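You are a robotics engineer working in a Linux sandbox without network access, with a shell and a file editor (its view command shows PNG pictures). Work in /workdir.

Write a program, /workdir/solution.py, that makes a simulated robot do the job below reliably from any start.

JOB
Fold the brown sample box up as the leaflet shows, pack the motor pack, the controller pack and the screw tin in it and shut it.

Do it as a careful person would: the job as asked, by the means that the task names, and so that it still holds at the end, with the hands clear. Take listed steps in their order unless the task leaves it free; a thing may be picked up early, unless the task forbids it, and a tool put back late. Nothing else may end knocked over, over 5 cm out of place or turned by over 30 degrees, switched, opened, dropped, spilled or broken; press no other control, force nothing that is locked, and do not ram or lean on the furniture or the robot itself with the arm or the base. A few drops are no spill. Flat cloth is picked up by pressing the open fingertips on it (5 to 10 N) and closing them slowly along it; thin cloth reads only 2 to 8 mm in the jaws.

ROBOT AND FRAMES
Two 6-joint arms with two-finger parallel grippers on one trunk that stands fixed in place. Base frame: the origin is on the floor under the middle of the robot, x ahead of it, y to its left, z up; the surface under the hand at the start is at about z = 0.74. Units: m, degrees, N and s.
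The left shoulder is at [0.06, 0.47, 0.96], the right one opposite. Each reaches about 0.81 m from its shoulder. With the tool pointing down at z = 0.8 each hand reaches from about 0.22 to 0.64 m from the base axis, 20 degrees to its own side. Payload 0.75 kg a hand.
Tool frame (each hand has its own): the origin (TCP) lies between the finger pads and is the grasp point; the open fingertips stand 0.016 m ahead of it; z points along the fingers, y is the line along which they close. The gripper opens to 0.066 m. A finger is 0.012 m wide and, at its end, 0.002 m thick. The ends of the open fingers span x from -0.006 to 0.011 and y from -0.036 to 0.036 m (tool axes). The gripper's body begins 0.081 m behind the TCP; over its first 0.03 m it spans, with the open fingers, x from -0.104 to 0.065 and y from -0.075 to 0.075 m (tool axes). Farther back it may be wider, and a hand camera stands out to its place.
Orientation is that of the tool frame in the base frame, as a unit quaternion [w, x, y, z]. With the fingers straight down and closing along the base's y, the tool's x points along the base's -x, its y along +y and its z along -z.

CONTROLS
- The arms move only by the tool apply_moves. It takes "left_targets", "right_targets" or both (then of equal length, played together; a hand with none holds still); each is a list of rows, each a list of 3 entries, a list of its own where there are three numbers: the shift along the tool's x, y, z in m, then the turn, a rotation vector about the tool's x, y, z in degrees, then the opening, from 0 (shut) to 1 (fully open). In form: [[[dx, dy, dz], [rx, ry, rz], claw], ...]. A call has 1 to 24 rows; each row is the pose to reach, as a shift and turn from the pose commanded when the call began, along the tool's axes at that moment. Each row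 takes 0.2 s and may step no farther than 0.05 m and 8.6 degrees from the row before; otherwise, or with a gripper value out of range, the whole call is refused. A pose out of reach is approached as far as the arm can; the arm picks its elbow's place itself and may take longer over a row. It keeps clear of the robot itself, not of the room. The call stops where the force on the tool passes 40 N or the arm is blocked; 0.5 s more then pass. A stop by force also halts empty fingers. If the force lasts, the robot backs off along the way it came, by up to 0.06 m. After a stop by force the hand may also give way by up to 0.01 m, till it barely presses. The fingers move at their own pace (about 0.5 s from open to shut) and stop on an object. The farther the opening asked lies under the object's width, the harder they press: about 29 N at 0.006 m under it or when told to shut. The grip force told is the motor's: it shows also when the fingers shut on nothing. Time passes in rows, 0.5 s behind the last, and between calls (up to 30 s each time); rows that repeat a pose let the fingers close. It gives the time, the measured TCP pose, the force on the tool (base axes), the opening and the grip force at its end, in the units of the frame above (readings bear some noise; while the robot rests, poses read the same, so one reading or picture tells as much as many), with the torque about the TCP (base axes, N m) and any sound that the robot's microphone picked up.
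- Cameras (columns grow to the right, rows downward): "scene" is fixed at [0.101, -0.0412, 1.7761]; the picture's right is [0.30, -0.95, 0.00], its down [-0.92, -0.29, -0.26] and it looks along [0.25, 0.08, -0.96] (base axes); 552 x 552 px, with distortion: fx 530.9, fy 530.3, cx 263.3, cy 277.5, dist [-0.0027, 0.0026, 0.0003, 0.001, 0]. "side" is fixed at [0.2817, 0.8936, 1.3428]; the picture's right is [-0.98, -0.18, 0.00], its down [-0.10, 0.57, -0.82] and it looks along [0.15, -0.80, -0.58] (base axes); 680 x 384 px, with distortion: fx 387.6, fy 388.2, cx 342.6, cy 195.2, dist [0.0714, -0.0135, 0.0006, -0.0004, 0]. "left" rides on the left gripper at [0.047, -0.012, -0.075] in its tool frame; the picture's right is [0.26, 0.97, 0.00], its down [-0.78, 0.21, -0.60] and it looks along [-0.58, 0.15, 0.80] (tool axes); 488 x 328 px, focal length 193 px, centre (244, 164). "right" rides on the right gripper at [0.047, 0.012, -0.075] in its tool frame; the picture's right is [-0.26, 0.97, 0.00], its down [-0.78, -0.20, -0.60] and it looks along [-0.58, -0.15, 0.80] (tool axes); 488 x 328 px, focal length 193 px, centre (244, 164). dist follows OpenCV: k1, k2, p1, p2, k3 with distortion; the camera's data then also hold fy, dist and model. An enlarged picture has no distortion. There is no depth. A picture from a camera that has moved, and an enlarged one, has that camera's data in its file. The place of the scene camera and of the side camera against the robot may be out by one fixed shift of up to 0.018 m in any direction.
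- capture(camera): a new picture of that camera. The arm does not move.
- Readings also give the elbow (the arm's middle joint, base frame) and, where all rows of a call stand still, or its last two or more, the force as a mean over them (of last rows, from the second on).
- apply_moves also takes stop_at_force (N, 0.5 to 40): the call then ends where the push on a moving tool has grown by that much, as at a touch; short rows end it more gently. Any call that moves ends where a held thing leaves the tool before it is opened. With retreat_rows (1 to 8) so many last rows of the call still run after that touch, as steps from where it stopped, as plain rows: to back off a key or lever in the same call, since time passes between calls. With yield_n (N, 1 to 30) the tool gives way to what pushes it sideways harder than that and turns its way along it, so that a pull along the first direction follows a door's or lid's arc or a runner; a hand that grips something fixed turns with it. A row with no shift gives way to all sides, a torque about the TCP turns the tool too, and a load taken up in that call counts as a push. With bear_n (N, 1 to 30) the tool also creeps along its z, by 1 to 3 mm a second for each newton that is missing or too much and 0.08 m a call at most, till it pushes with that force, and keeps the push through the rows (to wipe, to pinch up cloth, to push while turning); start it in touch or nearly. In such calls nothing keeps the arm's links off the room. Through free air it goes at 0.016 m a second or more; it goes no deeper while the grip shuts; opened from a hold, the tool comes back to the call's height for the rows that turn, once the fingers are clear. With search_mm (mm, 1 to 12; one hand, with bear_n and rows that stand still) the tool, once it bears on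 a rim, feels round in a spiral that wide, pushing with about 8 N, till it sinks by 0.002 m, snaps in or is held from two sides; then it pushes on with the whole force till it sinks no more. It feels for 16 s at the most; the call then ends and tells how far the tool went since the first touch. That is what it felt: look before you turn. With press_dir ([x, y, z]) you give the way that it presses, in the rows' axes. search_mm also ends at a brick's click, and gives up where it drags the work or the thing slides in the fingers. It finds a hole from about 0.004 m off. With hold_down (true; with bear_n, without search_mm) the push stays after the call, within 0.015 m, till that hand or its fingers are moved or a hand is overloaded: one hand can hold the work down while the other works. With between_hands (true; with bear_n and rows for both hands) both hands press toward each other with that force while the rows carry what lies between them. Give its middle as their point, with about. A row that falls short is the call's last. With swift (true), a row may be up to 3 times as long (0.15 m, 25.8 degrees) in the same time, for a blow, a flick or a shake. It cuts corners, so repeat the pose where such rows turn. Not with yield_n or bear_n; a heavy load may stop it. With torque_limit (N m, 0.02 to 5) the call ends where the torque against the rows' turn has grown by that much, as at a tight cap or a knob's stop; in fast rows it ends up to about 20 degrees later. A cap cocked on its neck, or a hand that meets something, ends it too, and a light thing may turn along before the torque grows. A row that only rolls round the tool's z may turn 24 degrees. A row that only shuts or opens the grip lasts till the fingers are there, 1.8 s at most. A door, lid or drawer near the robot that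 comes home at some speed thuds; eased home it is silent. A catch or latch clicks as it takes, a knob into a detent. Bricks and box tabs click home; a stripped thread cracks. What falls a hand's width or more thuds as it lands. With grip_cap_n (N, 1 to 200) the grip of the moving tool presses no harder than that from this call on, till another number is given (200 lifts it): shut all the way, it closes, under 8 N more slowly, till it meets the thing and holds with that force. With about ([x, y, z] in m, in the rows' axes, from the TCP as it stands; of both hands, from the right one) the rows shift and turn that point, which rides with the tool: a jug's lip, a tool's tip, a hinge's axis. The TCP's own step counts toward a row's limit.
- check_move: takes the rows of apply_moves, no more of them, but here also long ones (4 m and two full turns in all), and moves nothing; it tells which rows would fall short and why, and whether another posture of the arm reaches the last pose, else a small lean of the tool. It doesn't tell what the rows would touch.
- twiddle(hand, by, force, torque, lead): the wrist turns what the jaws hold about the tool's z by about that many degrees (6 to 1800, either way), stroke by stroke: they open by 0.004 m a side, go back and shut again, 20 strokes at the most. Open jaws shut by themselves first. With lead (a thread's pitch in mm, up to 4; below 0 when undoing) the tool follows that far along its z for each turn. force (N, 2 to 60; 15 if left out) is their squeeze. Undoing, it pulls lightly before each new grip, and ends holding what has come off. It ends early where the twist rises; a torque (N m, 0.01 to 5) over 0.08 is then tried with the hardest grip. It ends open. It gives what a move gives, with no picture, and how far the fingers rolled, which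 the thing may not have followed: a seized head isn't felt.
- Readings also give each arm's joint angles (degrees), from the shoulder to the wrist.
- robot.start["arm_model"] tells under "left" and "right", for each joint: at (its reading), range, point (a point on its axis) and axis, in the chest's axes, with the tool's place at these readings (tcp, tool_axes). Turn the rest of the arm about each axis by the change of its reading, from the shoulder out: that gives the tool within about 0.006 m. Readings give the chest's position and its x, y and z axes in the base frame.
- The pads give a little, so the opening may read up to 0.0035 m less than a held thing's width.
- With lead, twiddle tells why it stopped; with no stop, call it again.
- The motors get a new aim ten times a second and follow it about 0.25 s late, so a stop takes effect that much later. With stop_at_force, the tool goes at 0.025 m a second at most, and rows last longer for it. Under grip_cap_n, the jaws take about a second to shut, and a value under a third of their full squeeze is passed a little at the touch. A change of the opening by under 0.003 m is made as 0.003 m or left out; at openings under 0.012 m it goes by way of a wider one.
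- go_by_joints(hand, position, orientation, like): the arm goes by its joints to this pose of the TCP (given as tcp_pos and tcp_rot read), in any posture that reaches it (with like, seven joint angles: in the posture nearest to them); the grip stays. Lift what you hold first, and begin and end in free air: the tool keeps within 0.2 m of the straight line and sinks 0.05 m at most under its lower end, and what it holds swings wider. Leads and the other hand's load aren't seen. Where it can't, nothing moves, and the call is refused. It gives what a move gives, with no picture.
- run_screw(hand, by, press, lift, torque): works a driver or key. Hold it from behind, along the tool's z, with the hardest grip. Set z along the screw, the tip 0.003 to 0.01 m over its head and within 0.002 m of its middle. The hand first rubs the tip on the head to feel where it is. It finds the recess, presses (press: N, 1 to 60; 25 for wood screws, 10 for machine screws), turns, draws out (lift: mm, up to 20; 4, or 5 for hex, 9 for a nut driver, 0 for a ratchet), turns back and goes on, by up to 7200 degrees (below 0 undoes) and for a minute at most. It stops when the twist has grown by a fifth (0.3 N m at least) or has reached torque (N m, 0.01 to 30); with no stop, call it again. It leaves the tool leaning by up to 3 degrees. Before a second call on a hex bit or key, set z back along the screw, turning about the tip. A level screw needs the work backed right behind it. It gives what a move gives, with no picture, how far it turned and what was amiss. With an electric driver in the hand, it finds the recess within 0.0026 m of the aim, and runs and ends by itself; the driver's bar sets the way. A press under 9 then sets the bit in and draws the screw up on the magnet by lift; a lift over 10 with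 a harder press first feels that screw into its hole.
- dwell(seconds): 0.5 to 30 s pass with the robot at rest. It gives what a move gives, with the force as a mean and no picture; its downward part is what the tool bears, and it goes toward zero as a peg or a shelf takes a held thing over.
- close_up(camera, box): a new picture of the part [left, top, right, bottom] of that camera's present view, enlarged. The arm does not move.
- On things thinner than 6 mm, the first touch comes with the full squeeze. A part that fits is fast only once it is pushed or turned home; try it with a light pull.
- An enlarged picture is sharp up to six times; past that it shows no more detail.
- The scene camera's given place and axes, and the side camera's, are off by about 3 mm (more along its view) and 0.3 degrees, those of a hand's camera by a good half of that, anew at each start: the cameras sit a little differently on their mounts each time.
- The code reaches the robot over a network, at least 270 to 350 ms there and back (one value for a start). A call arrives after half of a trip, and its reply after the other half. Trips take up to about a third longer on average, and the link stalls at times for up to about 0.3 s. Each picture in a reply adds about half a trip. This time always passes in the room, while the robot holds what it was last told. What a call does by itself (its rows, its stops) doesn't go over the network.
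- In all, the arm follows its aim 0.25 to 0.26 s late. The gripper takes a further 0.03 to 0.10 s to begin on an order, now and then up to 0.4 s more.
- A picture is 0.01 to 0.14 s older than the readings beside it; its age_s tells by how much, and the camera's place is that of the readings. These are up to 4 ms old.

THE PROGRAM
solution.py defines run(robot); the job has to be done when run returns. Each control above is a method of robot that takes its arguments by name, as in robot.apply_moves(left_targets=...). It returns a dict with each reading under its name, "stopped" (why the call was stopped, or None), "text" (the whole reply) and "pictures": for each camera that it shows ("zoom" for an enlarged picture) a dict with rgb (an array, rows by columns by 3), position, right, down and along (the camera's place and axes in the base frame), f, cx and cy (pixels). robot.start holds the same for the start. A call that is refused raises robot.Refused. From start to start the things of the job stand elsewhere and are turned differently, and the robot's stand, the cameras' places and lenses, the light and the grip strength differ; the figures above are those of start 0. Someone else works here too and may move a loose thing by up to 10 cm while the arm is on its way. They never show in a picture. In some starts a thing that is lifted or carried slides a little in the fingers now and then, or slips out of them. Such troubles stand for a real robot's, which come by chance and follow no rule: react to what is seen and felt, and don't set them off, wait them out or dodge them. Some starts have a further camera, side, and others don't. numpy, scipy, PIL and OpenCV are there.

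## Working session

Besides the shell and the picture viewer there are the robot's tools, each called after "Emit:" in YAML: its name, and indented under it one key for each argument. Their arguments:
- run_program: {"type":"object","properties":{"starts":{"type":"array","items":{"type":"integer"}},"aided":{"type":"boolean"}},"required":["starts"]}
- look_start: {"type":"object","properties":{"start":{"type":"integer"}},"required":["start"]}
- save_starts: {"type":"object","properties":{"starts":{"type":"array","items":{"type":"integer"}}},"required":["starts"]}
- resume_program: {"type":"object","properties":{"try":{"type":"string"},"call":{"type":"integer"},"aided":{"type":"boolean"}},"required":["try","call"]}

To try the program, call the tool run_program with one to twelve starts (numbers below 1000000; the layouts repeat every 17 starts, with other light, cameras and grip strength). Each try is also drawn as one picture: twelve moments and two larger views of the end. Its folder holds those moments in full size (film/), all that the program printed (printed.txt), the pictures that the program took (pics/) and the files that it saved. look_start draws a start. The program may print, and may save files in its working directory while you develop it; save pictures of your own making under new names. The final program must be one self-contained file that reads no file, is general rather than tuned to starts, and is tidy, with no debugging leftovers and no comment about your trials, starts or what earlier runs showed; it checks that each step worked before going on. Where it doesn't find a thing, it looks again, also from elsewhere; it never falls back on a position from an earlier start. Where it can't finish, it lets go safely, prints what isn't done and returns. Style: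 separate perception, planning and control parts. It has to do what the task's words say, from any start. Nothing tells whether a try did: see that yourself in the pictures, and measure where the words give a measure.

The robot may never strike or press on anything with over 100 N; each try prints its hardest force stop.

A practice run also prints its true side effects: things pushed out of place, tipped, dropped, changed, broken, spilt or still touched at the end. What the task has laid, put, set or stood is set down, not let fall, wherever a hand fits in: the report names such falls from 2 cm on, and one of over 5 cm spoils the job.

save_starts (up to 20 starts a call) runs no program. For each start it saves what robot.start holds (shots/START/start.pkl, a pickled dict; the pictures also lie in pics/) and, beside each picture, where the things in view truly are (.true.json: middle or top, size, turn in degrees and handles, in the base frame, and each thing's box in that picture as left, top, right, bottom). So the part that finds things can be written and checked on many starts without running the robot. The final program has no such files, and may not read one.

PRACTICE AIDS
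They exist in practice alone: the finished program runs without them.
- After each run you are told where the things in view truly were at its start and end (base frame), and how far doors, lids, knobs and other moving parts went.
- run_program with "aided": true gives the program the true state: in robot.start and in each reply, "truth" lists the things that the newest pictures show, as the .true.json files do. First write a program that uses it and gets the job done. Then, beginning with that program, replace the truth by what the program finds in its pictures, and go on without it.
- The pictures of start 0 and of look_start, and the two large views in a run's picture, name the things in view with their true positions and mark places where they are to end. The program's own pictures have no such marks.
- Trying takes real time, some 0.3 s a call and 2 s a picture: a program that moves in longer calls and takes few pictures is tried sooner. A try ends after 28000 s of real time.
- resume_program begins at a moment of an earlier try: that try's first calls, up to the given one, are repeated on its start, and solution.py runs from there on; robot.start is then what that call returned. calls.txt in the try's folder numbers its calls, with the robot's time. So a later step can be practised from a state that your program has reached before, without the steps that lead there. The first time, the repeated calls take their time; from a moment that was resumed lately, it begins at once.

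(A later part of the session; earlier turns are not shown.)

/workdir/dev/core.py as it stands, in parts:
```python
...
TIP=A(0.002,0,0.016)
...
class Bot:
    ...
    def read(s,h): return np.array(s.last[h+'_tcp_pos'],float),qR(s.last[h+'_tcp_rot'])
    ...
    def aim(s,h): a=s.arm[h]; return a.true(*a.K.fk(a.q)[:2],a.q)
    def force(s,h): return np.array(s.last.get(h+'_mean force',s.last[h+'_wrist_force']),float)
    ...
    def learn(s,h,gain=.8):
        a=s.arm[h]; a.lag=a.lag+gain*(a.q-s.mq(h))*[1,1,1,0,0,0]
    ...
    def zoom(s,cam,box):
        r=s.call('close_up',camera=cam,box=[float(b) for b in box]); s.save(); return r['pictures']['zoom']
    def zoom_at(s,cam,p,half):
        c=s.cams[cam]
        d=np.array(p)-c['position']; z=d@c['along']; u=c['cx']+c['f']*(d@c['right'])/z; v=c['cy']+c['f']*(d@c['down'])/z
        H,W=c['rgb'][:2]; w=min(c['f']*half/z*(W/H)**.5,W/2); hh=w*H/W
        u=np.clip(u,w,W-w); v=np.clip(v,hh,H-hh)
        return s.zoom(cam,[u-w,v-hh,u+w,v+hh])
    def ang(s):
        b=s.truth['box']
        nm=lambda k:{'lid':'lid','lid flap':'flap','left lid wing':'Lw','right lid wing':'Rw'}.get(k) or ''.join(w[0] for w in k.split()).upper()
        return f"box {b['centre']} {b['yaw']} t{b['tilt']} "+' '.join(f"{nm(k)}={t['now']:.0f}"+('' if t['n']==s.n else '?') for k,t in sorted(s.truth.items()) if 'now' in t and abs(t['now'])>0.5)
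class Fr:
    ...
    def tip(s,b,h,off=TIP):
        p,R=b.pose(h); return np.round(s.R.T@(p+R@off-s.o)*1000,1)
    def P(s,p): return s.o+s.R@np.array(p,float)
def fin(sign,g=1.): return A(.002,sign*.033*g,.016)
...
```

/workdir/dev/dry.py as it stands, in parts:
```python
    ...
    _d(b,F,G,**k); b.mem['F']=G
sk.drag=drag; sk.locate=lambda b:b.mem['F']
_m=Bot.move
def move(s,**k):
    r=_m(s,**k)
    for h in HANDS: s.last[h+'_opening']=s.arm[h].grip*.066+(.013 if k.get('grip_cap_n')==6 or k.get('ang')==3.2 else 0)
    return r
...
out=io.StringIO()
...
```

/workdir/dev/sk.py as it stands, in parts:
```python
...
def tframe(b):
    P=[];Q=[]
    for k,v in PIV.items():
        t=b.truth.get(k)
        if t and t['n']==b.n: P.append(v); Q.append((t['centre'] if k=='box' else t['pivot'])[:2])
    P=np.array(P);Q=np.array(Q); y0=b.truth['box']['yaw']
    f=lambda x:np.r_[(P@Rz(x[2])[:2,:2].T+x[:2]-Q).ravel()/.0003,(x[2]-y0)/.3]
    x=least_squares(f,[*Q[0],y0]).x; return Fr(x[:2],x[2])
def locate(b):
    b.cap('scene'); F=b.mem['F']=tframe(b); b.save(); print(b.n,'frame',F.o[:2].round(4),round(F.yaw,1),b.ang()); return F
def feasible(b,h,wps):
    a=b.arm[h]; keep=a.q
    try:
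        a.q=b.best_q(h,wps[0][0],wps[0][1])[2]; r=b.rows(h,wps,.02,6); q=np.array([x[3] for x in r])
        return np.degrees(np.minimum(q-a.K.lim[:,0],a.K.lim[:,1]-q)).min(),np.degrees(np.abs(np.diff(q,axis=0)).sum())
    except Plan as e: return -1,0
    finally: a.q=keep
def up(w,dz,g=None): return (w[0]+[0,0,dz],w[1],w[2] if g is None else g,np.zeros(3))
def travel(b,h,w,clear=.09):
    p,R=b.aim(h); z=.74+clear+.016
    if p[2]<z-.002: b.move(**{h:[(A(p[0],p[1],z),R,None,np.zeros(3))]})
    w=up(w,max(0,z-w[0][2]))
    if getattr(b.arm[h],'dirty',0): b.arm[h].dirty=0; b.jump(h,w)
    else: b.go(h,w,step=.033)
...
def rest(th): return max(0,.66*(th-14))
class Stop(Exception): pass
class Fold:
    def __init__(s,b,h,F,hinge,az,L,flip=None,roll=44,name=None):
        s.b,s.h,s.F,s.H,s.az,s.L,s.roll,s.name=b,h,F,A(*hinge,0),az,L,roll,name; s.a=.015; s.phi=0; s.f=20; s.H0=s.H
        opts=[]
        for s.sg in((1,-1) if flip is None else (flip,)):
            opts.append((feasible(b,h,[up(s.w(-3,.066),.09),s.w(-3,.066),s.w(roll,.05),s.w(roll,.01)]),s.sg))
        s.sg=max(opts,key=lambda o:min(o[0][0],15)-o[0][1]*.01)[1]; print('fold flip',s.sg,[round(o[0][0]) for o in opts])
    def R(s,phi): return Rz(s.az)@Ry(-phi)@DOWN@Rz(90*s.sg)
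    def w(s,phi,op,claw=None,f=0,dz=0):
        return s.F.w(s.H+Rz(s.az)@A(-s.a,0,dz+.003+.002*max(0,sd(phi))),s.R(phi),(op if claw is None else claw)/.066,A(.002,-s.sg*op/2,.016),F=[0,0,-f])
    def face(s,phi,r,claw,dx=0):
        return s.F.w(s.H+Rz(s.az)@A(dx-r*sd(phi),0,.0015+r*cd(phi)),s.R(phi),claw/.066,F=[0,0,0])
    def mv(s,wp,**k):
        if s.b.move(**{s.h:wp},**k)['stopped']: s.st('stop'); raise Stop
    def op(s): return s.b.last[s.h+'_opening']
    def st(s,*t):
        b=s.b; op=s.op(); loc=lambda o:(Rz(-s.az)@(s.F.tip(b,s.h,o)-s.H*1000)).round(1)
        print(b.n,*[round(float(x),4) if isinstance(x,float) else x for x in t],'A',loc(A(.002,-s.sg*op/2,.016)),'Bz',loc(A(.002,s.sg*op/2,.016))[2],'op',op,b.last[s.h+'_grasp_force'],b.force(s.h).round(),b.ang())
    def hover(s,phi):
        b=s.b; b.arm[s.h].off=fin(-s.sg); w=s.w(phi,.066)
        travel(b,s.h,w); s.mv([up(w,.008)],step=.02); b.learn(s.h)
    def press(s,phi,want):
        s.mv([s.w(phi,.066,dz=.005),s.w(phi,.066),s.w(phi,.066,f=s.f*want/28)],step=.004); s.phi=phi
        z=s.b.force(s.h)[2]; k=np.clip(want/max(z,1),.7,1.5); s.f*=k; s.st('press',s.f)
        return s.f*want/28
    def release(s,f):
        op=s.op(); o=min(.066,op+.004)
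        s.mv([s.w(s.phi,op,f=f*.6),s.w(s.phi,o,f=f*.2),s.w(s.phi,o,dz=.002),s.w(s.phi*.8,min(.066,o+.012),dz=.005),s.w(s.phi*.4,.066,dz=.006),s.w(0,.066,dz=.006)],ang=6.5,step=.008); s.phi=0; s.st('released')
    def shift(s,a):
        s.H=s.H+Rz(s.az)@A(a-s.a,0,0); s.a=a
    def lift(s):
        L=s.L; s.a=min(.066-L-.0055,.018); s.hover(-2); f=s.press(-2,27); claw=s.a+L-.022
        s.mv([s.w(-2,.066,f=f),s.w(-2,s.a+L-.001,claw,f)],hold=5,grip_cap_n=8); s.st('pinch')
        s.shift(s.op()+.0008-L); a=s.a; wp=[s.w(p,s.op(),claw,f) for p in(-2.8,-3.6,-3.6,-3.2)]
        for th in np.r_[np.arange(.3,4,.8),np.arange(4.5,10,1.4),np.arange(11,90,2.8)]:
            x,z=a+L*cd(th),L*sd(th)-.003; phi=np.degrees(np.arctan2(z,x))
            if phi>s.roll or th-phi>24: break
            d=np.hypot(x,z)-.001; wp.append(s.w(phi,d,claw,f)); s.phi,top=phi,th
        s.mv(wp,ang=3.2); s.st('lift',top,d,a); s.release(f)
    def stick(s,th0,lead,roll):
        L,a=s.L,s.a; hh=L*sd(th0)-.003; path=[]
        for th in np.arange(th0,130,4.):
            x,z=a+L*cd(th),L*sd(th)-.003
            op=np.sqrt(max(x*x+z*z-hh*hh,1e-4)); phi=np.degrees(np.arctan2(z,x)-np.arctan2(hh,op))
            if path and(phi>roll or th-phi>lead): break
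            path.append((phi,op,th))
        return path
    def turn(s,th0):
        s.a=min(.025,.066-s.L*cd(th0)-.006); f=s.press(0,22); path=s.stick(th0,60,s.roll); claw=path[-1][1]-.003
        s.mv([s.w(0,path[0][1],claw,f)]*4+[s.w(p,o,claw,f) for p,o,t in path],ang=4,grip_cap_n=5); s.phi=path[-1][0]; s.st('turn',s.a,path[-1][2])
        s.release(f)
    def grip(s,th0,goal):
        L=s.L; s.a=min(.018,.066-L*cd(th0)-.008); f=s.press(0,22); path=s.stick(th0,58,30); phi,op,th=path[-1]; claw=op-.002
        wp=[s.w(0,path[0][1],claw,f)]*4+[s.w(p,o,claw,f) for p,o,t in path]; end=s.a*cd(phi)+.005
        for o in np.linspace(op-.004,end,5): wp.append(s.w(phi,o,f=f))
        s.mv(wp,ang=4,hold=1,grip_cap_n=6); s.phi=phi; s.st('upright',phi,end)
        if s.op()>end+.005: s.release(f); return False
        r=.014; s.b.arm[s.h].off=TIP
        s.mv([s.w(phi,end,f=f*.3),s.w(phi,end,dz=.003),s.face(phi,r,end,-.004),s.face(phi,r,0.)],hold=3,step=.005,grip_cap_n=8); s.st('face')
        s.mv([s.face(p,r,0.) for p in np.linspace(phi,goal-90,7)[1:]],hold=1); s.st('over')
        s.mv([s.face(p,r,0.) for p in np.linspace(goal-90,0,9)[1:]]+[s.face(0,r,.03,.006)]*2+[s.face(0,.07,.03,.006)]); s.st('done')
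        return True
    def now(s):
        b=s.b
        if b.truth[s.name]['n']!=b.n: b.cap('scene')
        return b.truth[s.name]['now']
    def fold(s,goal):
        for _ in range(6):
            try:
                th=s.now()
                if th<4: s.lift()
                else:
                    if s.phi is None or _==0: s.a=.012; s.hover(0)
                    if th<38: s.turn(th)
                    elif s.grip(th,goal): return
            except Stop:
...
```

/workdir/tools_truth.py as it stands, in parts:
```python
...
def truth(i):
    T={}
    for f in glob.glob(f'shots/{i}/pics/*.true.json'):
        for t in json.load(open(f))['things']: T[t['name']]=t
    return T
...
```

Emit:
resume_program:
  try: "021_start0"
  call: 50
  aided: true

```text
start 0: the program ran to its end; ended at 156 s after 37 calls; force stops 0; side effects: sample box is still touched; picture: runs/026_start0/film.png
truly, at the start (base frame, m): brown sample box middle [0.382, 0.159, 0.741], turned 25.0 degrees; motor pack middle [0.466, -0.169, 0.751], turned -46.0 degrees; brown sample box inside top [0.381, 0.16, 0.743], turned 25.0 degrees; controller pack middle [0.306, -0.26, 0.75], turned -6.0 degrees; screw tin middle [0.634, -0.077, 0.75], turned 50.0 degrees; brown sample box left front ear middle [0.32, 0.017, 0.741], turned to -0.0 degrees (shut 90.0, open 0.0); brown sample box left side middle [0.276, 0.11, 0.741], turned to 0.0 degrees (shut 90.0, open 0.0); brown sample box front wall middle [0.424, 0.067, 0.741], turned to -0.0 degrees (shut 90.0, open 0.0); brown sample box wall top middle [0.436, 0.041, 0.741], turned to -0.0 degrees (shut 90.0, open 0.0); brown sample box inner wall middle [0.448, 0.016, 0.741], turned to -0.0 degrees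 (shut 90.0, open 0.0); brown sample box left back ear middle [0.234, 0.201, 0.741], turned to 0.0 degrees (shut 90.0, open 0.0); brown sample box back wall middle [0.339, 0.25, 0.741], turned to -0.0 degrees (shut 90.0, open 0.0); brown sample box right front ear middle [0.53, 0.114, 0.741], turned to -0.0 degrees (shut 90.0, open 0.0); brown sample box right side middle [0.487, 0.207, 0.741], turned to 0.0 degrees (shut 90.0, open 0.0); brown sample box right back ear middle [0.445, 0.299, 0.741], turned to 0.0 degrees (shut 90.0, open 0.0); brown sample box left lid wing middle [0.202, 0.296, 0.741], turned to 0.0 degrees (shut 90.0, open 0.0)
truly, at the end (base frame, m): brown sample box middle [0.39, 0.11, 0.741], turned 20.0 degrees; motor pack middle [0.52, -0.263, 0.751], turned -90.0 degrees; brown sample box inside top [0.39, 0.111, 0.743], turned 20.0 degrees; controller pack middle [0.306, -0.26, 0.75], turned -6.0 degrees; screw tin middle [0.634, -0.077, 0.75], turned 50.0 degrees; brown sample box right side middle [0.499, 0.15, 0.741], turned to 0.0 degrees (shut 90.0, open 0.0); brown sample box right back ear middle [0.464, 0.245, 0.742], turned to 0.6 degrees (shut 90.0, open 0.0); brown sample box right front ear middle [0.535, 0.054, 0.742], turned to 0.1 degrees (shut 90.0, open 0.0); brown sample box back wall middle [0.355, 0.205, 0.741], turned to 0.0 degrees (shut 90.0, open 0.0); brown sample box front wall middle [0.426, 0.015, 0.742], turned to 0.0 degrees (shut 90.0, open 0.0); brown sample box wall top middle [0.436, -0.011, 0.742], turned to -0.0 degrees (shut 90.0, open 0.0); brown sample box right lid wing middle [0.419, 0.334, 0.742], turned to 0.0 degrees (shut 90.0, open 0.0); brown sample box inner wall middle [0.445, -0.037, 0.742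], turned to -0.0 degrees (shut 90.0, open 0.0); brown sample box lid middle [0.321, 0.294, 0.742], turned to -0.0 degrees (shut 90.0, open 0.0); brown sample box left side middle [0.282, 0.069, 0.742], turned to 0.0 degrees (shut 90.0, open 0.0); brown sample box left back ear middle [0.247, 0.163, 0.742], turned to 0.1 degrees (shut 90.0, open 0.0)
truly, parts that move: brown sample box left front ear turns from 90 (shut) to 0 (open) degrees: -0 at the start, -0 to -0 on the way, 0 at the end; brown sample box left side turns from 90 (shut) to 0 (open) degrees: 0 at the start, 0 to 0 on the way, 0 at the end; brown sample box front wall turns from 90 (shut) to 0 (open) degrees: -0 at the start, -0 to -0 on the way, 0 at the end; brown sample box wall top turns from 90 (shut) to 0 (open) degrees: -0 at the start, -0 to -0 on the way, -0 at the end; brown sample box inner wall turns from 90 (shut) to 0 (open) degrees: -0 at the start, -0 to -0 on the way, -0 at the end; brown sample box left back ear turns from 90 (shut) to 0 (open) degrees: 0 at the start, 0 to 0.1 on the way, 0.1 at the end; brown sample box back wall turns from 90 (shut) to 0 (open) degrees: -0 at the start, -0 to -0 on the way, 0 at the end; brown sample box right front ear turns from 90 (shut) to 0 (open) degrees: -0 at the start, -0 to 0.1 on the way, 0.1 at the end
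fold flip 1 [19, -1]
55 -1.5 A [-11.6  -0.9   3.7] th 0.1 e 2.11 op 0.0659 0.0 [ 1. -1. 28.] T 0.87
56 -2.2 A [-11.7  -0.9   3.7] th 0.1 e 1.01 op 0.0659 0.1 [-1.  2. 24.] T 0.71
57 -2.9 A [-11.1  -0.6   3.6] th 0.1 e 0.71 op 0.0659 0.0 [-2.  2. 26.] T -0.39
58 -3.6 A [-10.4   0.    4.1] th 0.1 e 0.71 op 0.0651 0.1 [-5.  6. 26.] T -0.87
59 -4.3 A [-10.4  -0.1   4.8] th 0.1 e 0.81 op 0.0651 0.1 [-7.  6. 28.] T -0.92
60 -5 A [-10.3  -0.2   5.6] th 0.1 e 0.91 op 0.0651 0.2 [-7.  7. 29.] T -0.93
61 -3.6 A [-11.3   0.2   4.1] th 0.1 e 0.71 op 0.0659 0.0 [ 1. -3. 17.] T -0.56
62 -2.9 A [-11.4   0.3   3.7] th 0.1 e 0.91 op 0.0659 0.1 [ 4. -4. 17.] T 0.58
63 -2.2 A [-11.4   0.4   3.7] th 0.1 e 1.11 op 0.0659 0.0 [ 4. -4. 16.] T 0.61
64 -1.5 A [-11.5   0.3   3.9] th 0.1 e 2.21 op 0.0659 0.1 [ 3. -5. 17.] T 0.61
65 pinch A [-11.2   0.3   3.6] th 0.3 e 2.04 op 0.0607 6.1 [ 4. -5. 22.] T 0.65
66 3 A [-12.2   0.4   3.5] th 3.2 e 1.85 op 0.0607 6.2 [ 5. -7. 22.] T 0.75
67 6 A [-12.6   0.4   3.5] th 6.0 e 1.85 op 0.0607 5.5 [ 4. -5. 23.] T 0.73
68 9 A [-12.5   0.6   3.7] th 9.0 e 2.09 op 0.0607 5.0 [ 4. -5. 24.] T 0.82
69 12 A [-12.2   0.4   3.6] th 0.0 e 9.7 op 0.0448 0.1 [-1. -1. 24.] T 0.5
71 ('down', 4) A [-12.2   0.3   3.6] th 0.0 e 6.5 op 0.0451 0.7 [-6.  6. 31.] T 0.64
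72 ('down', 0) A [-11.9   0.5   3.8] th -0.0 e 3.6 op 0.0455 1.3 [-8.  6. 31.] T -0.37
73 ('down', -2) A [-10.1   0.1   4.7] th -0.1 e 3.39 op 0.0437 0.1 [-8.  7. 33.] T -0.76
74 ('down', -3) A [-9.7  0.1  5.5] th -0.1 e 3.39 op 0.0433 0.1 [-9.  9. 37.] T -0.75
75 ('down', -4) A [-9.6  0.1  6.3] th -0.1 e 3.49 op 0.0433 0.0 [-11.  10.  36.] T -0.75
77 3 A [-10.7   0.3   3.5] th 0.0 e 3.8 op 0.0451 1.1 [ 0. -2. 25.] T 0.69
78 6 A [-10.8   0.4   3.6] th 0.0 e 5.8 op 0.0451 1.0 [ 0. -3. 24.] T 0.68
79 9 A [-10.5   0.6   3.7] th 0.0 e 8.0 op 0.0448 0.1 [ 0. -3. 25.] T 0.63
80 12 A [-10.7   0.3   3.6] th 0.0 e 9.8 op 0.0448 0.1 [ 0. -4. 23.] T 0.57
81 15 A [-10.9   0.4   3.7] th 0.0 e 11.4 op 0.0444 0.1 [ 1. -3. 22.] T 0.51
82 18 A [-10.6   0.3   3.6] th 0.0 e 13.3 op 0.044 0.0 [ 2. -4. 22.] T 0.48
83 21 A [-10.8   0.6   3.8] th 0.0 e 15.2 op 0.044 0.1 [ 1. -5. 22.] T 0.47
84 24 A [-10.8   0.6   3.7] th 0.0 e 16.9 op 0.0437 0.1 [ 2. -5. 21.] T 0.41
85 27 A [-10.8   0.7   3.9] th 0.0 e 18.8 op 0.0437 0.0 [ 2. -5. 21.] T 0.38
86 30 A [-10.9   0.9   3.9] th 0.0 e 20.5 op 0.0437 0.1 [ 2. -5. 19.] T 0.35
```

```bash
cd /workdir; cat > solution.py <<'E'
import sys; sys.path.insert(0,'/workdir/dev')
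from sk import *
def run(robot):
    b=Bot(robot,('021_start0',50)); F=b.mem['F']=Fr((.3904,.109),20.3)
    s=Fold(b,'left',F,(.0915,.02),0,.0493,name='right side'); L=s.L
    def st():
        op=s.op(); loc=lambda o:(s.F.tip(b,s.h,o)-s.H*1000); a=loc(A(.002,-s.sg*op/2,.016)); B=loc(A(.002,s.sg*op/2,.016)); th=b.truth[s.name]['now']
        return f"{th}:e{B[2]-a[2]+3-49.3*sd(th):.1f},g{b.last['left_grasp_force']},o{op*1000:.1f},x{(F.R.T@b.force('left'))[0]:.0f}"
    s.a=.0112; s.hover(-2); f=24
    for k,(cap,bias,p0) in enumerate(((5,0,-1.5),(10,0,-1.5),(5,6,-1.5),(10,6,-1.5),(5,-4,-1.5))):
        s.H=s.H0; s.a=.0112
        if k: s.F=tframe(b)
        s.mv([s.w(p0,.066,dz=.005),s.w(p0,.066),s.w(p0,.066,f=f)],step=.004); claw=.05
        s.mv([s.w(p0,s.a+L-.001,claw,f)],hold=5,grip_cap_n=cap); out=[st()]; s.shift(s.op()+.0002-L); a=s.a
        def W(th):
            x,z=a+L*cd(th),L*sd(th)-.0015; w=s.w(np.degrees(np.arctan2(z,x)),np.hypot(x,z)-.0002,claw,f); return (*w[:3],w[3]+F.R@A(-bias,0,0))
        s.mv([W(0)],hold=1)
        t0=0
        for t in(4,7,8.5,10,11.5,13,14.5):
            s.mv([W(x) for x in np.linspace(t0,t,4)[1:]]); out.append(st()); t0=t
            if k==0 and t in(4,8.5): b.zoom('left',[0,0,488,328]); b.zoom_at('side',F.P([.14,.02,0]),.05)
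            if b.truth[s.name]['now']<t-3: break
        print(cap,bias,*out)
        p,R=b.aim('left'); s.mv([(p,R,None,np.zeros(3)),(p+[0,0,.006],R,None),(p+[0,0,.01],R,1.)],step=.003)
E
python3 dev/dry.py 0
```

```text
dry ok
```

Emit:
resume_program:
  try: "021_start0"
  call: 50
  aided: true

```text
start 0: the program ran to its end; ended at 201 s after 55 calls; force stops 0; side effects: none; picture: runs/027_start0/film.png
truly, at the start (base frame, m): brown sample box middle [0.382, 0.159, 0.741], turned 25.0 degrees; motor pack middle [0.466, -0.169, 0.751], turned -46.0 degrees; brown sample box inside top [0.381, 0.16, 0.743], turned 25.0 degrees; controller pack middle [0.306, -0.26, 0.75], turned -6.0 degrees; screw tin middle [0.634, -0.077, 0.75], turned 50.0 degrees; brown sample box left front ear middle [0.32, 0.017, 0.741], turned to -0.0 degrees (shut 90.0, open 0.0); brown sample box left side middle [0.276, 0.11, 0.741], turned to 0.0 degrees (shut 90.0, open 0.0); brown sample box front wall middle [0.424, 0.067, 0.741], turned to -0.0 degrees (shut 90.0, open 0.0); brown sample box wall top middle [0.436, 0.041, 0.741], turned to -0.0 degrees (shut 90.0, open 0.0); brown sample box inner wall middle [0.448, 0.016, 0.741], turned to -0.0 degrees (shut 90.0, open 0.0); brown sample box left back ear middle [0.234, 0.201, 0.741], turned to 0.0 degrees (shut 90.0, open 0.0); brown sample box back wall middle [0.339, 0.25, 0.741], turned to -0.0 degrees (shut 90.0, open 0.0); brown sample box right front ear middle [0.53, 0.114, 0.741], turned to -0.0 degrees (shut 90.0, open 0.0); brown sample box right side middle [0.487, 0.207, 0.741], turned to 0.0 degrees (shut 90.0, open 0.0); brown sample box right back ear middle [0.445, 0.299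, 0.741], turned to 0.0 degrees (shut 90.0, open 0.0); brown sample box left lid wing middle [0.202, 0.296, 0.741], turned to 0.0 degrees (shut 90.0, open 0.0)
truly, at the end (base frame, m): brown sample box middle [0.381, 0.112, 0.742], turned 22.0 degrees; motor pack middle [0.52, -0.263, 0.751], turned -90.0 degrees; brown sample box inside top [0.381, 0.113, 0.743], turned 22.0 degrees; controller pack middle [0.306, -0.26, 0.75], turned -6.0 degrees; screw tin middle [0.634, -0.077, 0.75], turned 50.0 degrees; brown sample box right side middle [0.489, 0.155, 0.742], turned to 2.3 degrees (shut 90.0, open 0.0); brown sample box right back ear middle [0.452, 0.248, 0.743], turned to 0.1 degrees (shut 90.0, open 0.0); brown sample box right front ear middle [0.527, 0.059, 0.743], turned to 0.0 degrees (shut 90.0, open 0.0); brown sample box back wall middle [0.344, 0.206, 0.741], turned to -0.0 degrees (shut 90.0, open 0.0); brown sample box front wall middle [0.419, 0.017, 0.742], turned to 0.0 degrees (shut 90.0, open 0.0); brown sample box wall top middle [0.429, -0.008, 0.742], turned to -0.0 degrees (shut 90.0, open 0.0); brown sample box right lid wing middle [0.405, 0.337, 0.742], turned to 0.0 degrees (shut 90.0, open 0.0); brown sample box inner wall middle [0.439, -0.034, 0.742], turned to -0.0 degrees (shut 90.0, open 0.0); brown sample box lid middle [0.308, 0.295, 0.741], turned to 0.0 degrees (shut 90.0, open 0.0); brown sample box left side middle [0.273, 0.069, 0.742], turned to 0.0 degrees (shut 90.0, open 0.0); brown sample box left back ear middle [0.236, 0.162, 0.742], turned to 0.1 degrees (shut 90.0, open 0.0)
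truly, parts that move: brown sample box left front ear turns from 90 (shut) to 0 (open) degrees: -0 at the start, -0 to -0 on the way, 0 at the end; brown sample box left side turns from 90 (shut) to 0 (open) degrees: 0 at the start, 0 to 0 on the way, 0 at the end; brown sample box front wall turns from 90 (shut) to 0 (open) degrees: -0 at the start, -0 to -0 on the way, 0 at the end; brown sample box wall top turns from 90 (shut) to 0 (open) degrees: -0 at the start, -0 to -0 on the way, -0 at the end; brown sample box inner wall turns from 90 (shut) to 0 (open) degrees: -0 at the start, -0 to -0 on the way, -0 at the end; brown sample box left back ear turns from 90 (shut) to 0 (open) degrees: 0 at the start, 0 to 0.1 on the way, 0.1 at the end; brown sample box back wall turns from 90 (shut) to 0 (open) degrees: -0 at the start, -0 to -0 on the way, -0 at the end; brown sample box right front ear turns from 90 (shut) to 0 (open) degrees: -0 at the start, -0 to -0 on the way, 0 at the end
fold flip 1 [19, -1]
5 0 0.6:e1.3,g5.7,o61.1,x5 4.4:e1.3,g5.9,o60.7,x5 7.3:e1.0,g5.1,o60.7,x4 8.6:e1.3,g4.9,o60.7,x4 10.1:e1.3,g4.7,o60.7,x4 0.0:e10.1,g0.0,o51.8,x1
10 0 0.4:e1.6,g8.1,o58.5,x6 4.3:e1.6,g7.7,o58.5,x5 0.5:e6.8,g0.1,o51.4,x2
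5 6 1.4:e0.7,g5.8,o59.9,x4 5.0:e0.7,g4.8,o59.9,x9 7.7:e0.5,g5.0,o59.6,x9 9.4:e0.4,g5.1,o59.6,x9 11.0:e0.5,g4.4,o59.6,x8 11.9:e0.6,g4.2,o59.6,x8 13.5:e0.6,g3.6,o59.6,x8 15.4:e0.6,g3.2,o59.2,x7
10 6 1.2:e0.9,g8.7,o59.9,x5 5.0:e0.7,g8.8,o59.6,x10 8.2:e0.6,g8.9,o59.6,x10 9.2:e0.6,g8.8,o59.6,x8 11.0:e0.5,g7.8,o59.2,x9 12.0:e0.5,g8.0,o59.2,x9 13.9:e0.5,g8.6,o59.2,x8 15.3:e0.5,g8.1,o58.8,x9
5 -4 2.1:e-0.0,g6.3,o58.8,x4 6.0:e-0.1,g5.6,o58.8,x2 8.9:e-0.0,g5.5,o58.8,x0 10.6:e-0.1,g5.3,o58.8,x1 11.9:e-0.1,g4.7,o58.5,x1 13.3:e-0.0,g4.4,o58.5,x2 14.6:e0.4,g4.5,o58.5,x0 15.4:e0.8,g5.0,o58.5,x1
```

```bash
cd /workdir; python3 - <<'E'
s=open('dev/sk.py').read()
i=s.index('class Fold:')
s=s[:i]+'''class Fold:
    def __init__(s,b,h,F,hinge,az,L,flip=None,roll=44,name=None):
        s.b,s.h,s.F,s.H,s.az,s.L,s.roll,s.name=b,h,F,A(*hinge,0),az,L,roll,name; s.a=.015; s.phi=0; s.k=1.; s.H0=s.H
        opts=[]
        for s.sg in((1,-1) if flip is None else (flip,)):
            opts.append((feasible(b,h,[up(s.w(-3,.066),.09),s.w(-3,.066),s.w(roll,.05),s.w(roll,.01)]),s.sg))
        s.sg=max(opts,key=lambda o:min(o[0][0],15)-o[0][1]*.01)[1]; print('fold flip',s.sg,[round(o[0][0]) for o in opts])
    def R(s,phi): return Rz(s.az)@Ry(-phi)@DOWN@Rz(90*s.sg)
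    def w(s,phi,op,claw=None,f=0,dz=0,bias=0):
        return s.F.w(s.H+Rz(s.az)@A(-s.a,0,dz+.003+.002*max(0,sd(phi))),s.R(phi),(op if claw is None else claw)/.066,A(.002,-s.sg*op/2,.016),F=Rz(s.az)@A(-bias,0,-f*s.k))
    def face(s,phi,r,claw,dx=0):
        return s.F.w(s.H+Rz(s.az)@A(dx-r*sd(phi),0,.0015+r*cd(phi)),s.R(phi),claw/.066,F=[0,0,0])
    def mv(s,wp,**k):
        if s.b.move(**{s.h:wp},**k)['stopped']: s.st('stop'); raise Stop
    def op(s): return s.b.last[s.h+'_opening']
    def tip(s,side): return Rz(-s.az)@(s.F.tip(s.b,s.h,A(.002,side*s.sg*s.op()/2,.016))-s.H*1000)
    def st(s,*t):
        b=s.b; G=tframe(b); d=Rz(-s.az)@(s.F.R.T@(G.P(s.H0)-s.F.P(s.H)))*1000
        print(b.n,*[round(float(x),4) if isinstance(x,float) else x for x in t],'A',s.tip(-1).round(1),'Bz',s.tip(1)[2].round(1),'op',s.op(),b.last[s.h+'_grasp_force'],(Rz(-s.az)@s.F.R.T@b.force(s.h)).round(),'H',d[0].round(1),'yaw',round(G.yaw-s.F.yaw,1),'TH',b.truth[s.name]['now'])
    def hover(s,phi):
        b=s.b; b.arm[s.h].off=fin(-s.sg); w=s.w(phi,.066)
        travel(b,s.h,w); s.mv([up(w,.008)],step=.02); b.learn(s.h)
    def press(s,phi,f):
        s.mv([s.w(phi,.066,dz=.004),s.w(phi,.066),s.w(phi,.066,f=f)],step=.004); s.phi=phi
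    def release(s,f=9):
        op=s.op(); n=max(3,int((.066-op)/.0045)); p=s.phi; x0=s.tip(-1)[0]
        s.mv([s.w(p,op,f=f)]+[s.w(p*(1-(i-1)/n),op+min(.066-op,max(.004,(.066-op)*i/n)),f=f) for i in range(1,n+1)]+[s.w(0,.066,f=f)],ang=6.5); s.phi=0
        s.H=s.H+Rz(s.az)@A((s.tip(-1)[0]-x0)/1000,0,0); s.st('released'); s.mv([s.w(0,.066),s.w(0,.066,dz=.004)],step=.004)
    def lift(s,f=23,bias=6):
        L=s.L; s.a=min(.066-L-.0055,.018); s.hover(-2); s.press(-2,f); claw=s.a+L-.014
        s.mv([s.w(-2,s.a+L-.001,claw,f)],hold=5,grip_cap_n=8); s.st('pinch')
        op=s.op(); s.shift(op+.0005-L); a=s.a; wp=[s.w(p,op,claw,f) for p in(-2.7,-3.3,-3.3)]+[s.w(-3.1,op,claw,f,bias=bias)]
        for th in np.r_[np.arange(.3,4,.8),np.arange(4.5,10,1.4),np.arange(11,90,2.8)]:
            x,z=a+L*cd(th),L*sd(th)-.003; phi=np.degrees(np.arctan2(z,x))
            if phi>s.roll or th-phi>24: break
            d=np.hypot(x,z)-.001; wp.append(s.w(phi,d,claw,f,bias=bias)); s.phi,top=phi,th
        s.mv(wp,ang=3.2); s.st('lift',top,d,a); ok=s.op()>claw+.002; s.rebase(s.op()+.001,top) if ok else 0; s.release(); return rest(top) if ok else 0
    def shift(s,a):
        s.H=s.H+Rz(s.az)@A(a-s.a,0,0); s.a=a
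    def rebase(s,d,th):
        s.H=s.H+Rz(s.az)@A(s.tip(-1)[0]/1000+s.a,0,0)
    def stick(s,th0,lead,roll):
        L,a=s.L,s.a; hh=L*sd(th0)-.003; path=[]
        for th in np.arange(th0,130,4.):
            x,z=a+L*cd(th),L*sd(th)-.003
            op=np.sqrt(max(x*x+z*z-hh*hh,1e-4)); phi=np.degrees(np.arctan2(z,x)-np.arctan2(hh,op))
            if path and(phi>roll or th-phi>lead): break
            path.append((phi,op,th))
        return path
    def turn(s,th0,goal,f=20,bias=3):
        L=s.L; s.a=min(.022,.066-L*cd(th0)-.007); s.press(0,f); s.st('press',s.a)
        path=s.stick(th0,58,s.roll); phi,op,th=path[-1]; claw=op-.003
        s.mv([s.w(0,path[0][1],claw,f)]*4+[s.w(p,o,claw,f,bias=bias) for p,o,t in path],ang=4,grip_cap_n=6); s.phi=phi; s.st('turn',phi,op,th)
        if th-phi<50: s.release(); return rest(th)
        end=s.a*cd(phi)+.005
        s.mv([s.w(phi,o,f=f,bias=bias) for o in np.linspace(claw-.0035,end,max(1,int((claw-end)/.0035)))],hold=1); s.st('upright',phi,end)
        if s.op()>end+.005: s.release(); return rest(th)
        r=.014; s.b.arm[s.h].off=TIP
        s.mv([s.w(phi,end,f=f*.3),s.w(phi,end,dz=.003),s.face(phi,r,end,-.004),s.face(phi,r,0.)],hold=3,step=.005,grip_cap_n=10); s.st('face')
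        s.mv([s.face(p,r,0.) for p in np.linspace(phi,goal-90,7)[1:]],hold=1); s.st('over'); print(s.b.last[s.h+'_wrist_torque'])
        s.mv([s.face(p,r,0.) for p in np.linspace(goal-90,0,9)[1:]]); s.st('back'); print(s.b.last[s.h+'_wrist_torque'])
        s.mv([s.face(0,r,.03,.006)]*2+[s.face(0,.07,.03,.006)]); s.st('done')
        return 90
    def fold(s,goal):
        th=s.lift()
        for _ in range(3):
            if 0<th<90: th=s.turn(th,goal)
'''
open('dev/sk.py','w').write(s)
E
cat > solution.py <<'E'
import sys; sys.path.insert(0,'/workdir/dev')
from sk import *
def run(robot):
    b=Bot(robot,('021_start0',50)); F=b.mem['F']=Fr((.3904,.109),20.3)
    Fold(b,'left',F,(.0915,.02),0,.0493,name='right side').fold(137); F=locate(b)
    Fold(b,'left',F,(-.0915,.02),180,.0493,name='left side').fold(137); F=locate(b)
E
sed -i 's/^sk.drag=drag;/sk.tframe=lambda b:b.mem["F"]; sk.drag=drag;/' dev/dry.py; python3 dev/dry.py 0
```

```text
dry ok
```

Emit:
resume_program:
  try: "021_start0"
  call: 50
  aided: true

```text
start 0: the program ran to its end; ended at 211 s after 42 calls; force stops 0; side effects: none; picture: runs/028_start0/film.png
truly, at the start (base frame, m): brown sample box middle [0.382, 0.159, 0.741], turned 25.0 degrees; motor pack middle [0.466, -0.169, 0.751], turned -46.0 degrees; brown sample box inside top [0.381, 0.16, 0.743], turned 25.0 degrees; controller pack middle [0.306, -0.26, 0.75], turned -6.0 degrees; screw tin middle [0.634, -0.077, 0.75], turned 50.0 degrees; brown sample box left front ear middle [0.32, 0.017, 0.741], turned to -0.0 degrees (shut 90.0, open 0.0); brown sample box left side middle [0.276, 0.11, 0.741], turned to 0.0 degrees (shut 90.0, open 0.0); brown sample box front wall middle [0.424, 0.067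, 0.741], turned to -0.0 degrees (shut 90.0, open 0.0); brown sample box wall top middle [0.436, 0.041, 0.741], turned to -0.0 degrees (shut 90.0, open 0.0); brown sample box inner wall middle [0.448, 0.016, 0.741], turned to -0.0 degrees (shut 90.0, open 0.0); brown sample box left back ear middle [0.234, 0.201, 0.741], turned to 0.0 degrees (shut 90.0, open 0.0); brown sample box back wall middle [0.339, 0.25, 0.741], turned to -0.0 degrees (shut 90.0, open 0.0); brown sample box right front ear middle [0.53, 0.114, 0.741], turned to -0.0 degrees (shut 90.0, open 0.0); brown sample box right side middle [0.487, 0.207, 0.741], turned to 0.0 degrees (shut 90.0, open 0.0); brown sample box right back ear middle [0.445, 0.299, 0.741], turned to 0.0 degrees (shut 90.0, open 0.0); brown sample box left lid wing middle [0.202, 0.296, 0.741], turned to 0.0 degrees (shut 90.0, open 0.0)
truly, at the end (base frame, m): brown sample box middle [0.391, 0.11, 0.742], turned 20.0 degrees; motor pack middle [0.52, -0.263, 0.751], turned -90.0 degrees; brown sample box inside top [0.39, 0.112, 0.743], turned 20.0 degrees; controller pack middle [0.306, -0.26, 0.75], turned -6.0 degrees; screw tin middle [0.634, -0.077, 0.75], turned 50.0 degrees; brown sample box left side middle [0.296, 0.075, 0.764], turned to 68.2 degrees (shut 90.0, open 0.0); brown sample box left back ear middle [0.261, 0.169, 0.764], turned to 0.1 degrees (shut 90.0, open 0.0); brown sample box left front ear middle [0.332, -0.021, 0.764], turned to 0.0 degrees (shut 90.0, open 0.0); brown sample box back wall middle [0.355, 0.205, 0.742], turned to -0.2 degrees (shut 90.0, open 0.0); brown sample box front wall middle [0.426, 0.015, 0.742], turned to 0.3 degrees (shut 90.0, open 0.0); brown sample box wall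 top middle [0.436, -0.011, 0.742], turned to -0.0 degrees (shut 90.0, open 0.0); brown sample box left lid wing middle [0.221, 0.261, 0.742], turned to 0.1 degrees (shut 90.0, open 0.0); brown sample box right side middle [0.485, 0.145, 0.764], turned to 67.6 degrees (shut 90.0, open 0.0); brown sample box inner wall middle [0.445, -0.037, 0.742], turned to -0.0 degrees (shut 90.0, open 0.0); brown sample box lid middle [0.322, 0.295, 0.741], turned to 0.1 degrees (shut 90.0, open 0.0); brown sample box right back ear middle [0.45, 0.24, 0.764], turned to 0.0 degrees (shut 90.0, open 0.0)
truly, parts that move: brown sample box left front ear turns from 90 (shut) to 0 (open) degrees: -0 at the start, -0 to 0.6 on the way, 0 at the end; brown sample box left side turns from 90 (shut) to 0 (open) degrees: 0 at the start, 0 to 131.6 on the way, 68.2 at the end; brown sample box front wall turns from 90 (shut) to 0 (open) degrees: -0 at the start, -0 to 0.6 on the way, 0.3 at the end; brown sample box wall top turns from 90 (shut) to 0 (open) degrees: -0 at the start, -0 to -0 on the way, -0 at the end; brown sample box inner wall turns from 90 (shut) to 0 (open) degrees: -0 at the start, -0 to -0 on the way, -0 at the end; brown sample box left back ear turns from 90 (shut) to 0 (open) degrees: 0 at the start, 0 to 0.1 on the way, 0.1 at the end; brown sample box back wall turns from 90 (shut) to 0 (open) degrees: -0 at the start, -0.5 to 0.1 on the way, -0.2 at the end; brown sample box right front ear turns from 90 (shut) to 0 (open) degrees: -0 at the start, -0 to -0 on the way, 0 at the end
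0659 0.1 [-4.  5. 16.] H -1.8 yaw 0.6 TH 25.4
60 press 0.0146 A [-13.5  -0.9   3.6] Bz 3.8 op 0.0659 0.1 [ 4. -3. 30.] H -1.2 yaw 0.6 TH 25.4
61 turn 43.3589 0.0472 81.74 A [-15.2   2.    4. ] Bz 34.5 op 0.0448 2.5 [ 2. -0. 26.] H -3.2 yaw 0.8 TH 81.3
62 released A [-15.2   0.8   3.8] Bz 3.6 op 0.0659 0.4 [-3.  5. 16.] H -3.5 yaw 0.8 TH 40.4
64 press 0.022 A [-22.4   0.3   3.5] Bz 3.6 op 0.0659 0.1 [ 2. -1. 30.] H -3.0 yaw 1.0 TH 40.4
65 turn 18.9922 0.0462 76.7084 A [-22.7   0.8   3.8] Bz 17.5 op 0.0425 0.0 [ 5. -6. 17.] H -3.0 yaw 1.0 TH 76.9
66 upright 18.9922 0.0258 A [-23.1   1.    3.9] Bz 12.6 op 0.0263 0.0 [ 6. -5. 17.] H -3.3 yaw 0.8 TH 97.5
67 face A [-11.1  -0.3  11.3] Bz 15.4 op 0.0126 4.4 [-2.  3.  1.] H -9.9 yaw -0.1 TH 89.6
68 over A [-12.   -0.3   8.8] Bz 10.9 op 0.003 11.3 [-1. -0.  2.] H -5.2 yaw 0.4 TH 131.2
[-0.08, 0.11, -0.04]
69 back A [ 0.9  0.6 14.2] Bz 14.2 op 0.0022 9.9 [-3.  5.  1.] H 1.0 yaw -0.0 TH 88.7
[-0.03, -0.02, 0.02]
70 done A [-8.   0.  70.2] Bz 70.3 op 0.0303 0.1 [-0.  1. -3.] H 1.0 yaw -0.2 TH 68.1
71 frame [0.3898 0.1118] 20.1 box [0.39, 0.112, 0.742] 20.0 t0 FW=1 RS=68
fold flip -1 [-1, 18]
76 pinch A [-9.8 -2.3  2.6] Bz 0.6 op 0.0573 8.2 [ 2. -4. 30.] H 0.1 yaw 0.0 TH 0.6
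78 lift 53.0 0.0517 0.0085 A [-7.8 -1.5  4.3] Bz 40.4 op 0.0522 6.2 [ 8. -9. 32.] H 2.1 yaw 0.0 TH 54.5
79 released A [-8.5 -1.1  3. ] Bz 3.1 op 0.0644 0.1 [0. 2. 6.] H 0.2 yaw -0.1 TH 25.6
81 press 0.0146 A [-16.8   1.9   2.8] Bz 2.7 op 0.0648 0.1 [ 0.  1. 28.] H 0.2 yaw -0.1 TH 25.6
82 turn 43.3589 0.0472 81.74 A [-17.1   2.2   4.8] Bz 35.4 op 0.0448 3.2 [ 4. -4. 26.] H 0.1 yaw -0.1 TH 85.5
83 released A [-17.1   1.2   3. ] Bz 3.3 op 0.0659 0.6 [-2.  5.  5.] H -0.6 yaw 0.0 TH 40.8
85 press 0.022 A [-24.7   0.1   2.8] Bz 2.6 op 0.0655 0.1 [ 0. -1. 29.] H -0.3 yaw 0.0 TH 40.8
86 turn 18.9922 0.0462 76.7084 A [-24.3   0.1   3.5] Bz 16.9 op 0.0422 0.2 [ 1. -3. 26.] H -0.3 yaw 0.0 TH 80.3
87 upright 18.9922 0.0258 A [-24.7   0.3   3.6] Bz 11.8 op 0.0252 0.1 [ 3. -3. 26.] H -0.3 yaw 0.0 TH 101.2
88 face A [-13.2   1.7  13.2] Bz 16.9 op 0.0115 3.0 [-2.  3. -2.] H -11.0 yaw 0.5 TH 89.7
89 over A [-14.4  -0.    9.4] Bz 11.6 op 0.003 11.3 [ 3. -4.  2.] H -5.9 yaw -0.5 TH 131.6
[0.13, -0.16, 0.03]
90 back A [-0.8  2.5 15.1] Bz 15.1 op 0.0022 10.5 [-1.  3. -1.] H 1.0 yaw 0.5 TH 88.3
[0.03, 0.01, 0.0]
91 done A [-9.3  0.6 72.4] Bz 72.3 op 0.0303 0.1 [-1.  0. -2.] H 0.0 yaw 0.2 TH 68.2
92 frame [0.3906 0.11  ] 20.3 box [0.391, 0.11, 0.742] 20.0 t0 LS=68 RS=68
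```

```bash
cd /workdir; head -14 runs/028_start0/printed.txt | cut -c1-200
```

```text
fold flip 1 [19, -1]
55 pinch A [-8.7  1.7  3.5] Bz 1.9 op 0.0581 7.6 [ 4. -4. 22.] H -0.2 yaw -0.0 TH 0.8
57 lift 53.0 0.0523 0.0093 A [-9.2  3.7  4. ] Bz 40.0 op 0.0529 5.5 [ 2.  2. 32.] H -0.5 yaw 0.7 TH 54.2
58 released A [-9.3  2.6  3.8] Bz 3.9 op 0.0659 0.1 [-4.  5. 16.] H -1.8 yaw 0.6 TH 25.4
60 press 0.0146 A [-13.5  -0.9   3.6] Bz 3.8 op 0.0659 0.1 [ 4. -3. 30.] H -1.2 yaw 0.6 TH 25.4
61 turn 43.3589 0.0472 81.74 A [-15.2   2.    4. ] Bz 34.5 op 0.0448 2.5 [ 2. -0. 26.] H -3.2 yaw 0.8 TH 81.3
62 released A [-15.2   0.8   3.8] Bz 3.6 op 0.0659 0.4 [-3.  5. 16.] H -3.5 yaw 0.8 TH 40.4
64 press 0.022 A [-22.4   0.3   3.5] Bz 3.6 op 0.0659 0.1 [ 2. -1. 30.] H -3.0 yaw 1.0 TH 40.4
65 turn 18.9922 0.0462 76.7084 A [-22.7   0.8   3.8] Bz 17.5 op 0.0425 0.0 [ 5. -6. 17.] H -3.0 yaw 1.0 TH 76.9
66 upright 18.9922 0.0258 A [-23.1   1.    3.9] Bz 12.6 op 0.0263 0.0 [ 6. -5. 17.] H -3.3 yaw 0.8 TH 97.5
67 face A [-11.1  -0.3  11.3] Bz 15.4 op 0.0126 4.4 [-2.  3.  1.] H -9.9 yaw -0.1 TH 89.6
68 over A [-12.   -0.3   8.8] Bz 10.9 op 0.003 11.3 [-1. -0.  2.] H -5.2 yaw 0.4 TH 131.2
[-0.08, 0.11, -0.04]
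69 back A [ 0.9  0.6 14.2] Bz 14.2 op 0.0022 9.9 [-3.  5.  1.] H 1.0 yaw -0.0 TH 88.7
```

```bash
cd /workdir; cat >> dev/sk.py <<'E'
def mv(b,**k):
    if b.move(**k)['stopped']: raise Stop
def ear_grip(b,h,F,sx,sy,goal=125,dwell=0,r=.036):
    Hh=A(sx*.0915,sy*.0735,0); sgn=sx*sy
    def w(t,flip,z=.02,claw=0.,dx=0):
        Q=Rz(sgn*t); return F.w(Hh+Q@A(sx*dx,sy*r,z),Q@DOWN@Rz(flip),claw/.066,F=[0,0,0])
    sc={f:feasible(b,h,[w(0,f,.1),w(0,f)]+[w(t,f) for t in np.linspace(0,goal,8)]) for f in(90,-90)}; f=max(sc,key=lambda f:sc[f][0]); print(sc)
    b.arm[h].off=TIP; travel(b,h,w(0,f,claw=.045,dx=.008)); mv(b,**{h:[w(0,f,.06,.045,.008)]}); b.learn(h)
    mv(b,**{h:[w(0,f,.02,.045,.008),w(0,f,claw=.012,dx=.002),w(0,f)]},hold=3,grip_cap_n=10); print(b.n,'grip',b.last[h+'_opening'],b.ang())
    mv(b,**{h:[w(t,f) for t in np.linspace(0,goal,21)]},hold=dwell*5); print(b.n,'turned',b.last[h+'_opening'],b.last[h+'_wrist_torque'],b.ang())
    mv(b,**{h:[w(t,f) for t in np.linspace(goal,70,10)]+[w(70,f,claw=.02)]*2+[w(70,f,.08,claw=.02)]}); print(b.n,'left',b.ang())
E
cat > solution.py <<'E'
import sys; sys.path.insert(0,'/workdir/dev')
from sk import *
def run(robot):
    b=Bot(robot,('028_start0',92)); F=b.mem['F']=Fr((.3906,.11),20.3)
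    ear_grip(b,'left',F,-1,1); F=locate(b)
    ear_grip(b,'left',F,1,1,dwell=4); F=locate(b)
E
python3 dev/dry.py 0
```

```text
dry ok
```

Emit:
resume_program:
  try: "028_start0"
  call: 92
  aided: true

```text
start 0: the program ran to its end; ended at 263 s after 17 calls; force stops 0; side effects: none; picture: runs/029_start0/film.png
truly, at the start (base frame, m): brown sample box middle [0.382, 0.159, 0.741], turned 25.0 degrees; motor pack middle [0.466, -0.169, 0.751], turned -46.0 degrees; brown sample box inside top [0.381, 0.16, 0.743], turned 25.0 degrees; controller pack middle [0.306, -0.26, 0.75], turned -6.0 degrees; screw tin middle [0.634, -0.077, 0.75], turned 50.0 degrees; brown sample box left front ear middle [0.32, 0.017, 0.741], turned to -0.0 degrees (shut 90.0, open 0.0); brown sample box left side middle [0.276, 0.11, 0.741], turned to 0.0 degrees (shut 90.0, open 0.0); brown sample box front wall middle [0.424, 0.067, 0.741], turned to -0.0 degrees (shut 90.0, open 0.0); brown sample box wall top middle [0.436, 0.041, 0.741], turned to -0.0 degrees (shut 90.0, open 0.0); brown sample box inner wall middle [0.448, 0.016, 0.741], turned to -0.0 degrees (shut 90.0, open 0.0); brown sample box left back ear middle [0.234, 0.201, 0.741], turned to 0.0 degrees (shut 90.0, open 0.0); brown sample box back wall middle [0.339, 0.25, 0.741], turned to -0.0 degrees (shut 90.0, open 0.0); brown sample box right front ear middle [0.53, 0.114, 0.741], turned to -0.0 degrees (shut 90.0, open 0.0); brown sample box right side middle [0.487, 0.207, 0.741], turned to 0.0 degrees (shut 90.0, open 0.0); brown sample box right back ear middle [0.445, 0.299, 0.741], turned to 0.0 degrees (shut 90.0, open 0.0); brown sample box left lid wing middle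 [0.202, 0.296, 0.741], turned to 0.0 degrees (shut 90.0, open 0.0)
truly, at the end (base frame, m): brown sample box middle [0.408, 0.058, 0.742], turned 27.0 degrees; motor pack middle [0.52, -0.263, 0.751], turned -90.0 degrees; brown sample box inside top [0.407, 0.059, 0.743], turned 27.0 degrees; controller pack middle [0.306, -0.26, 0.75], turned -6.0 degrees; screw tin middle [0.634, -0.077, 0.75], turned 50.0 degrees; brown sample box right back ear middle [0.44, 0.174, 0.772], turned to 52.3 degrees (shut 90.0, open 0.0); brown sample box back wall middle [0.363, 0.148, 0.742], turned to -0.0 degrees (shut 90.0, open 0.0); brown sample box right side middle [0.498, 0.103, 0.764], turned to 68.2 degrees (shut 90.0, open 0.0); brown sample box right lid wing middle [0.413, 0.284, 0.742], turned to 0.5 degrees (shut 90.0, open 0.0); brown sample box lid middle [0.32, 0.234, 0.742], turned to 0.0 degrees (shut 90.0, open 0.0); brown sample box left back ear middle [0.298, 0.101, 0.773], turned to 57.0 degrees (shut 90.0, open 0.0); brown sample box left side middle [0.318, 0.013, 0.764], turned to 68.0 degrees (shut 90.0, open 0.0); brown sample box right front ear middle [0.544, 0.011, 0.764], turned to 0.0 degrees (shut 90.0, open 0.0); brown sample box left lid wing middle [0.224, 0.19, 0.742], turned to 0.1 degrees (shut 90.0, open 0.0); brown sample box lid flap middle [0.279, 0.316, 0.742], turned to 0.0 degrees (shut 90.0, open 0.0); brown sample box front wall middle [0.453, -0.033, 0.742], turned to 0.1 degrees (shut 90.0, open 0.0)
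truly, parts that move: brown sample box left front ear turns from 90 (shut) to 0 (open) degrees: -0 at the start, -0 to 0.6 on the way, 0 at the end; brown sample box left side turns from 90 (shut) to 0 (open) degrees: 0 at the start, 0 to 131.6 on the way, 68 at the end; brown sample box front wall turns from 90 (shut) to 0 (open) degrees: -0 at the start, -0 to 0.6 on the way, 0.1 at the end; brown sample box wall top turns from 90 (shut) to 0 (open) degrees: -0 at the start, -0 to -0 on the way, -0 at the end; brown sample box inner wall turns from 90 (shut) to 0 (open) degrees: -0 at the start, -0 to -0 on the way, -0 at the end; brown sample box left back ear turns from 90 (shut) to 0 (open) degrees: 0 at the start, 0 to 111.2 on the way, 57 at the end; brown sample box back wall turns from 90 (shut) to 0 (open) degrees: -0 at the start, -0.5 to 0.5 on the way, -0 at the end; brown sample box right front ear turns from 90 (shut) to 0 (open) degrees: -0 at the start, -0 to -0 on the way, 0 at the end
{90: (np.float64(34.694879819763706), np.float64(189.44374791341428)), -90: (np.float64(8.755687233879451), np.float64(194.3566862966266))}
96 grip 0.0244 box [0.392, 0.111, 0.742] 20.0 t0 LBE=2 LS=68 RS=68
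98 turned 0.0022 [-0.1, -0.05, 0.1] box [0.378, 0.085, 0.742] 7.0 t0 LBE=111 LS=91 RS=68
99 left box [0.378, 0.084, 0.742] 6.0 t0 LBE=57 LS=68 RS=67
100 frame [0.378 0.084] 6.4 box [0.378, 0.084, 0.742] 6.0 t0 LBE=57 LS=68 RS=67
{90: (np.float64(27.379759741694368), np.float64(184.58629273837366)), -90: (-1, 0)}
104 grip 0.0244 box [0.373, 0.083, 0.742] 7.0 t0 LBE=57 LS=68 RBE=2 RS=68
107 turned 0.0022 [-0.03, -0.07, -0.05] box [0.408, 0.058, 0.741] 26.0 t0 LBE=57 LS=68 RBE=105 RS=91
108 left box [0.408, 0.058, 0.742] 27.0 t0 LBE=57 LS=68 RBE=52 RS=68
109 frame [0.408  0.0578] 26.5 box [0.408, 0.058, 0.742] 27.0 t0 LBE=57 LS=68 RBE=52 RS=68
```

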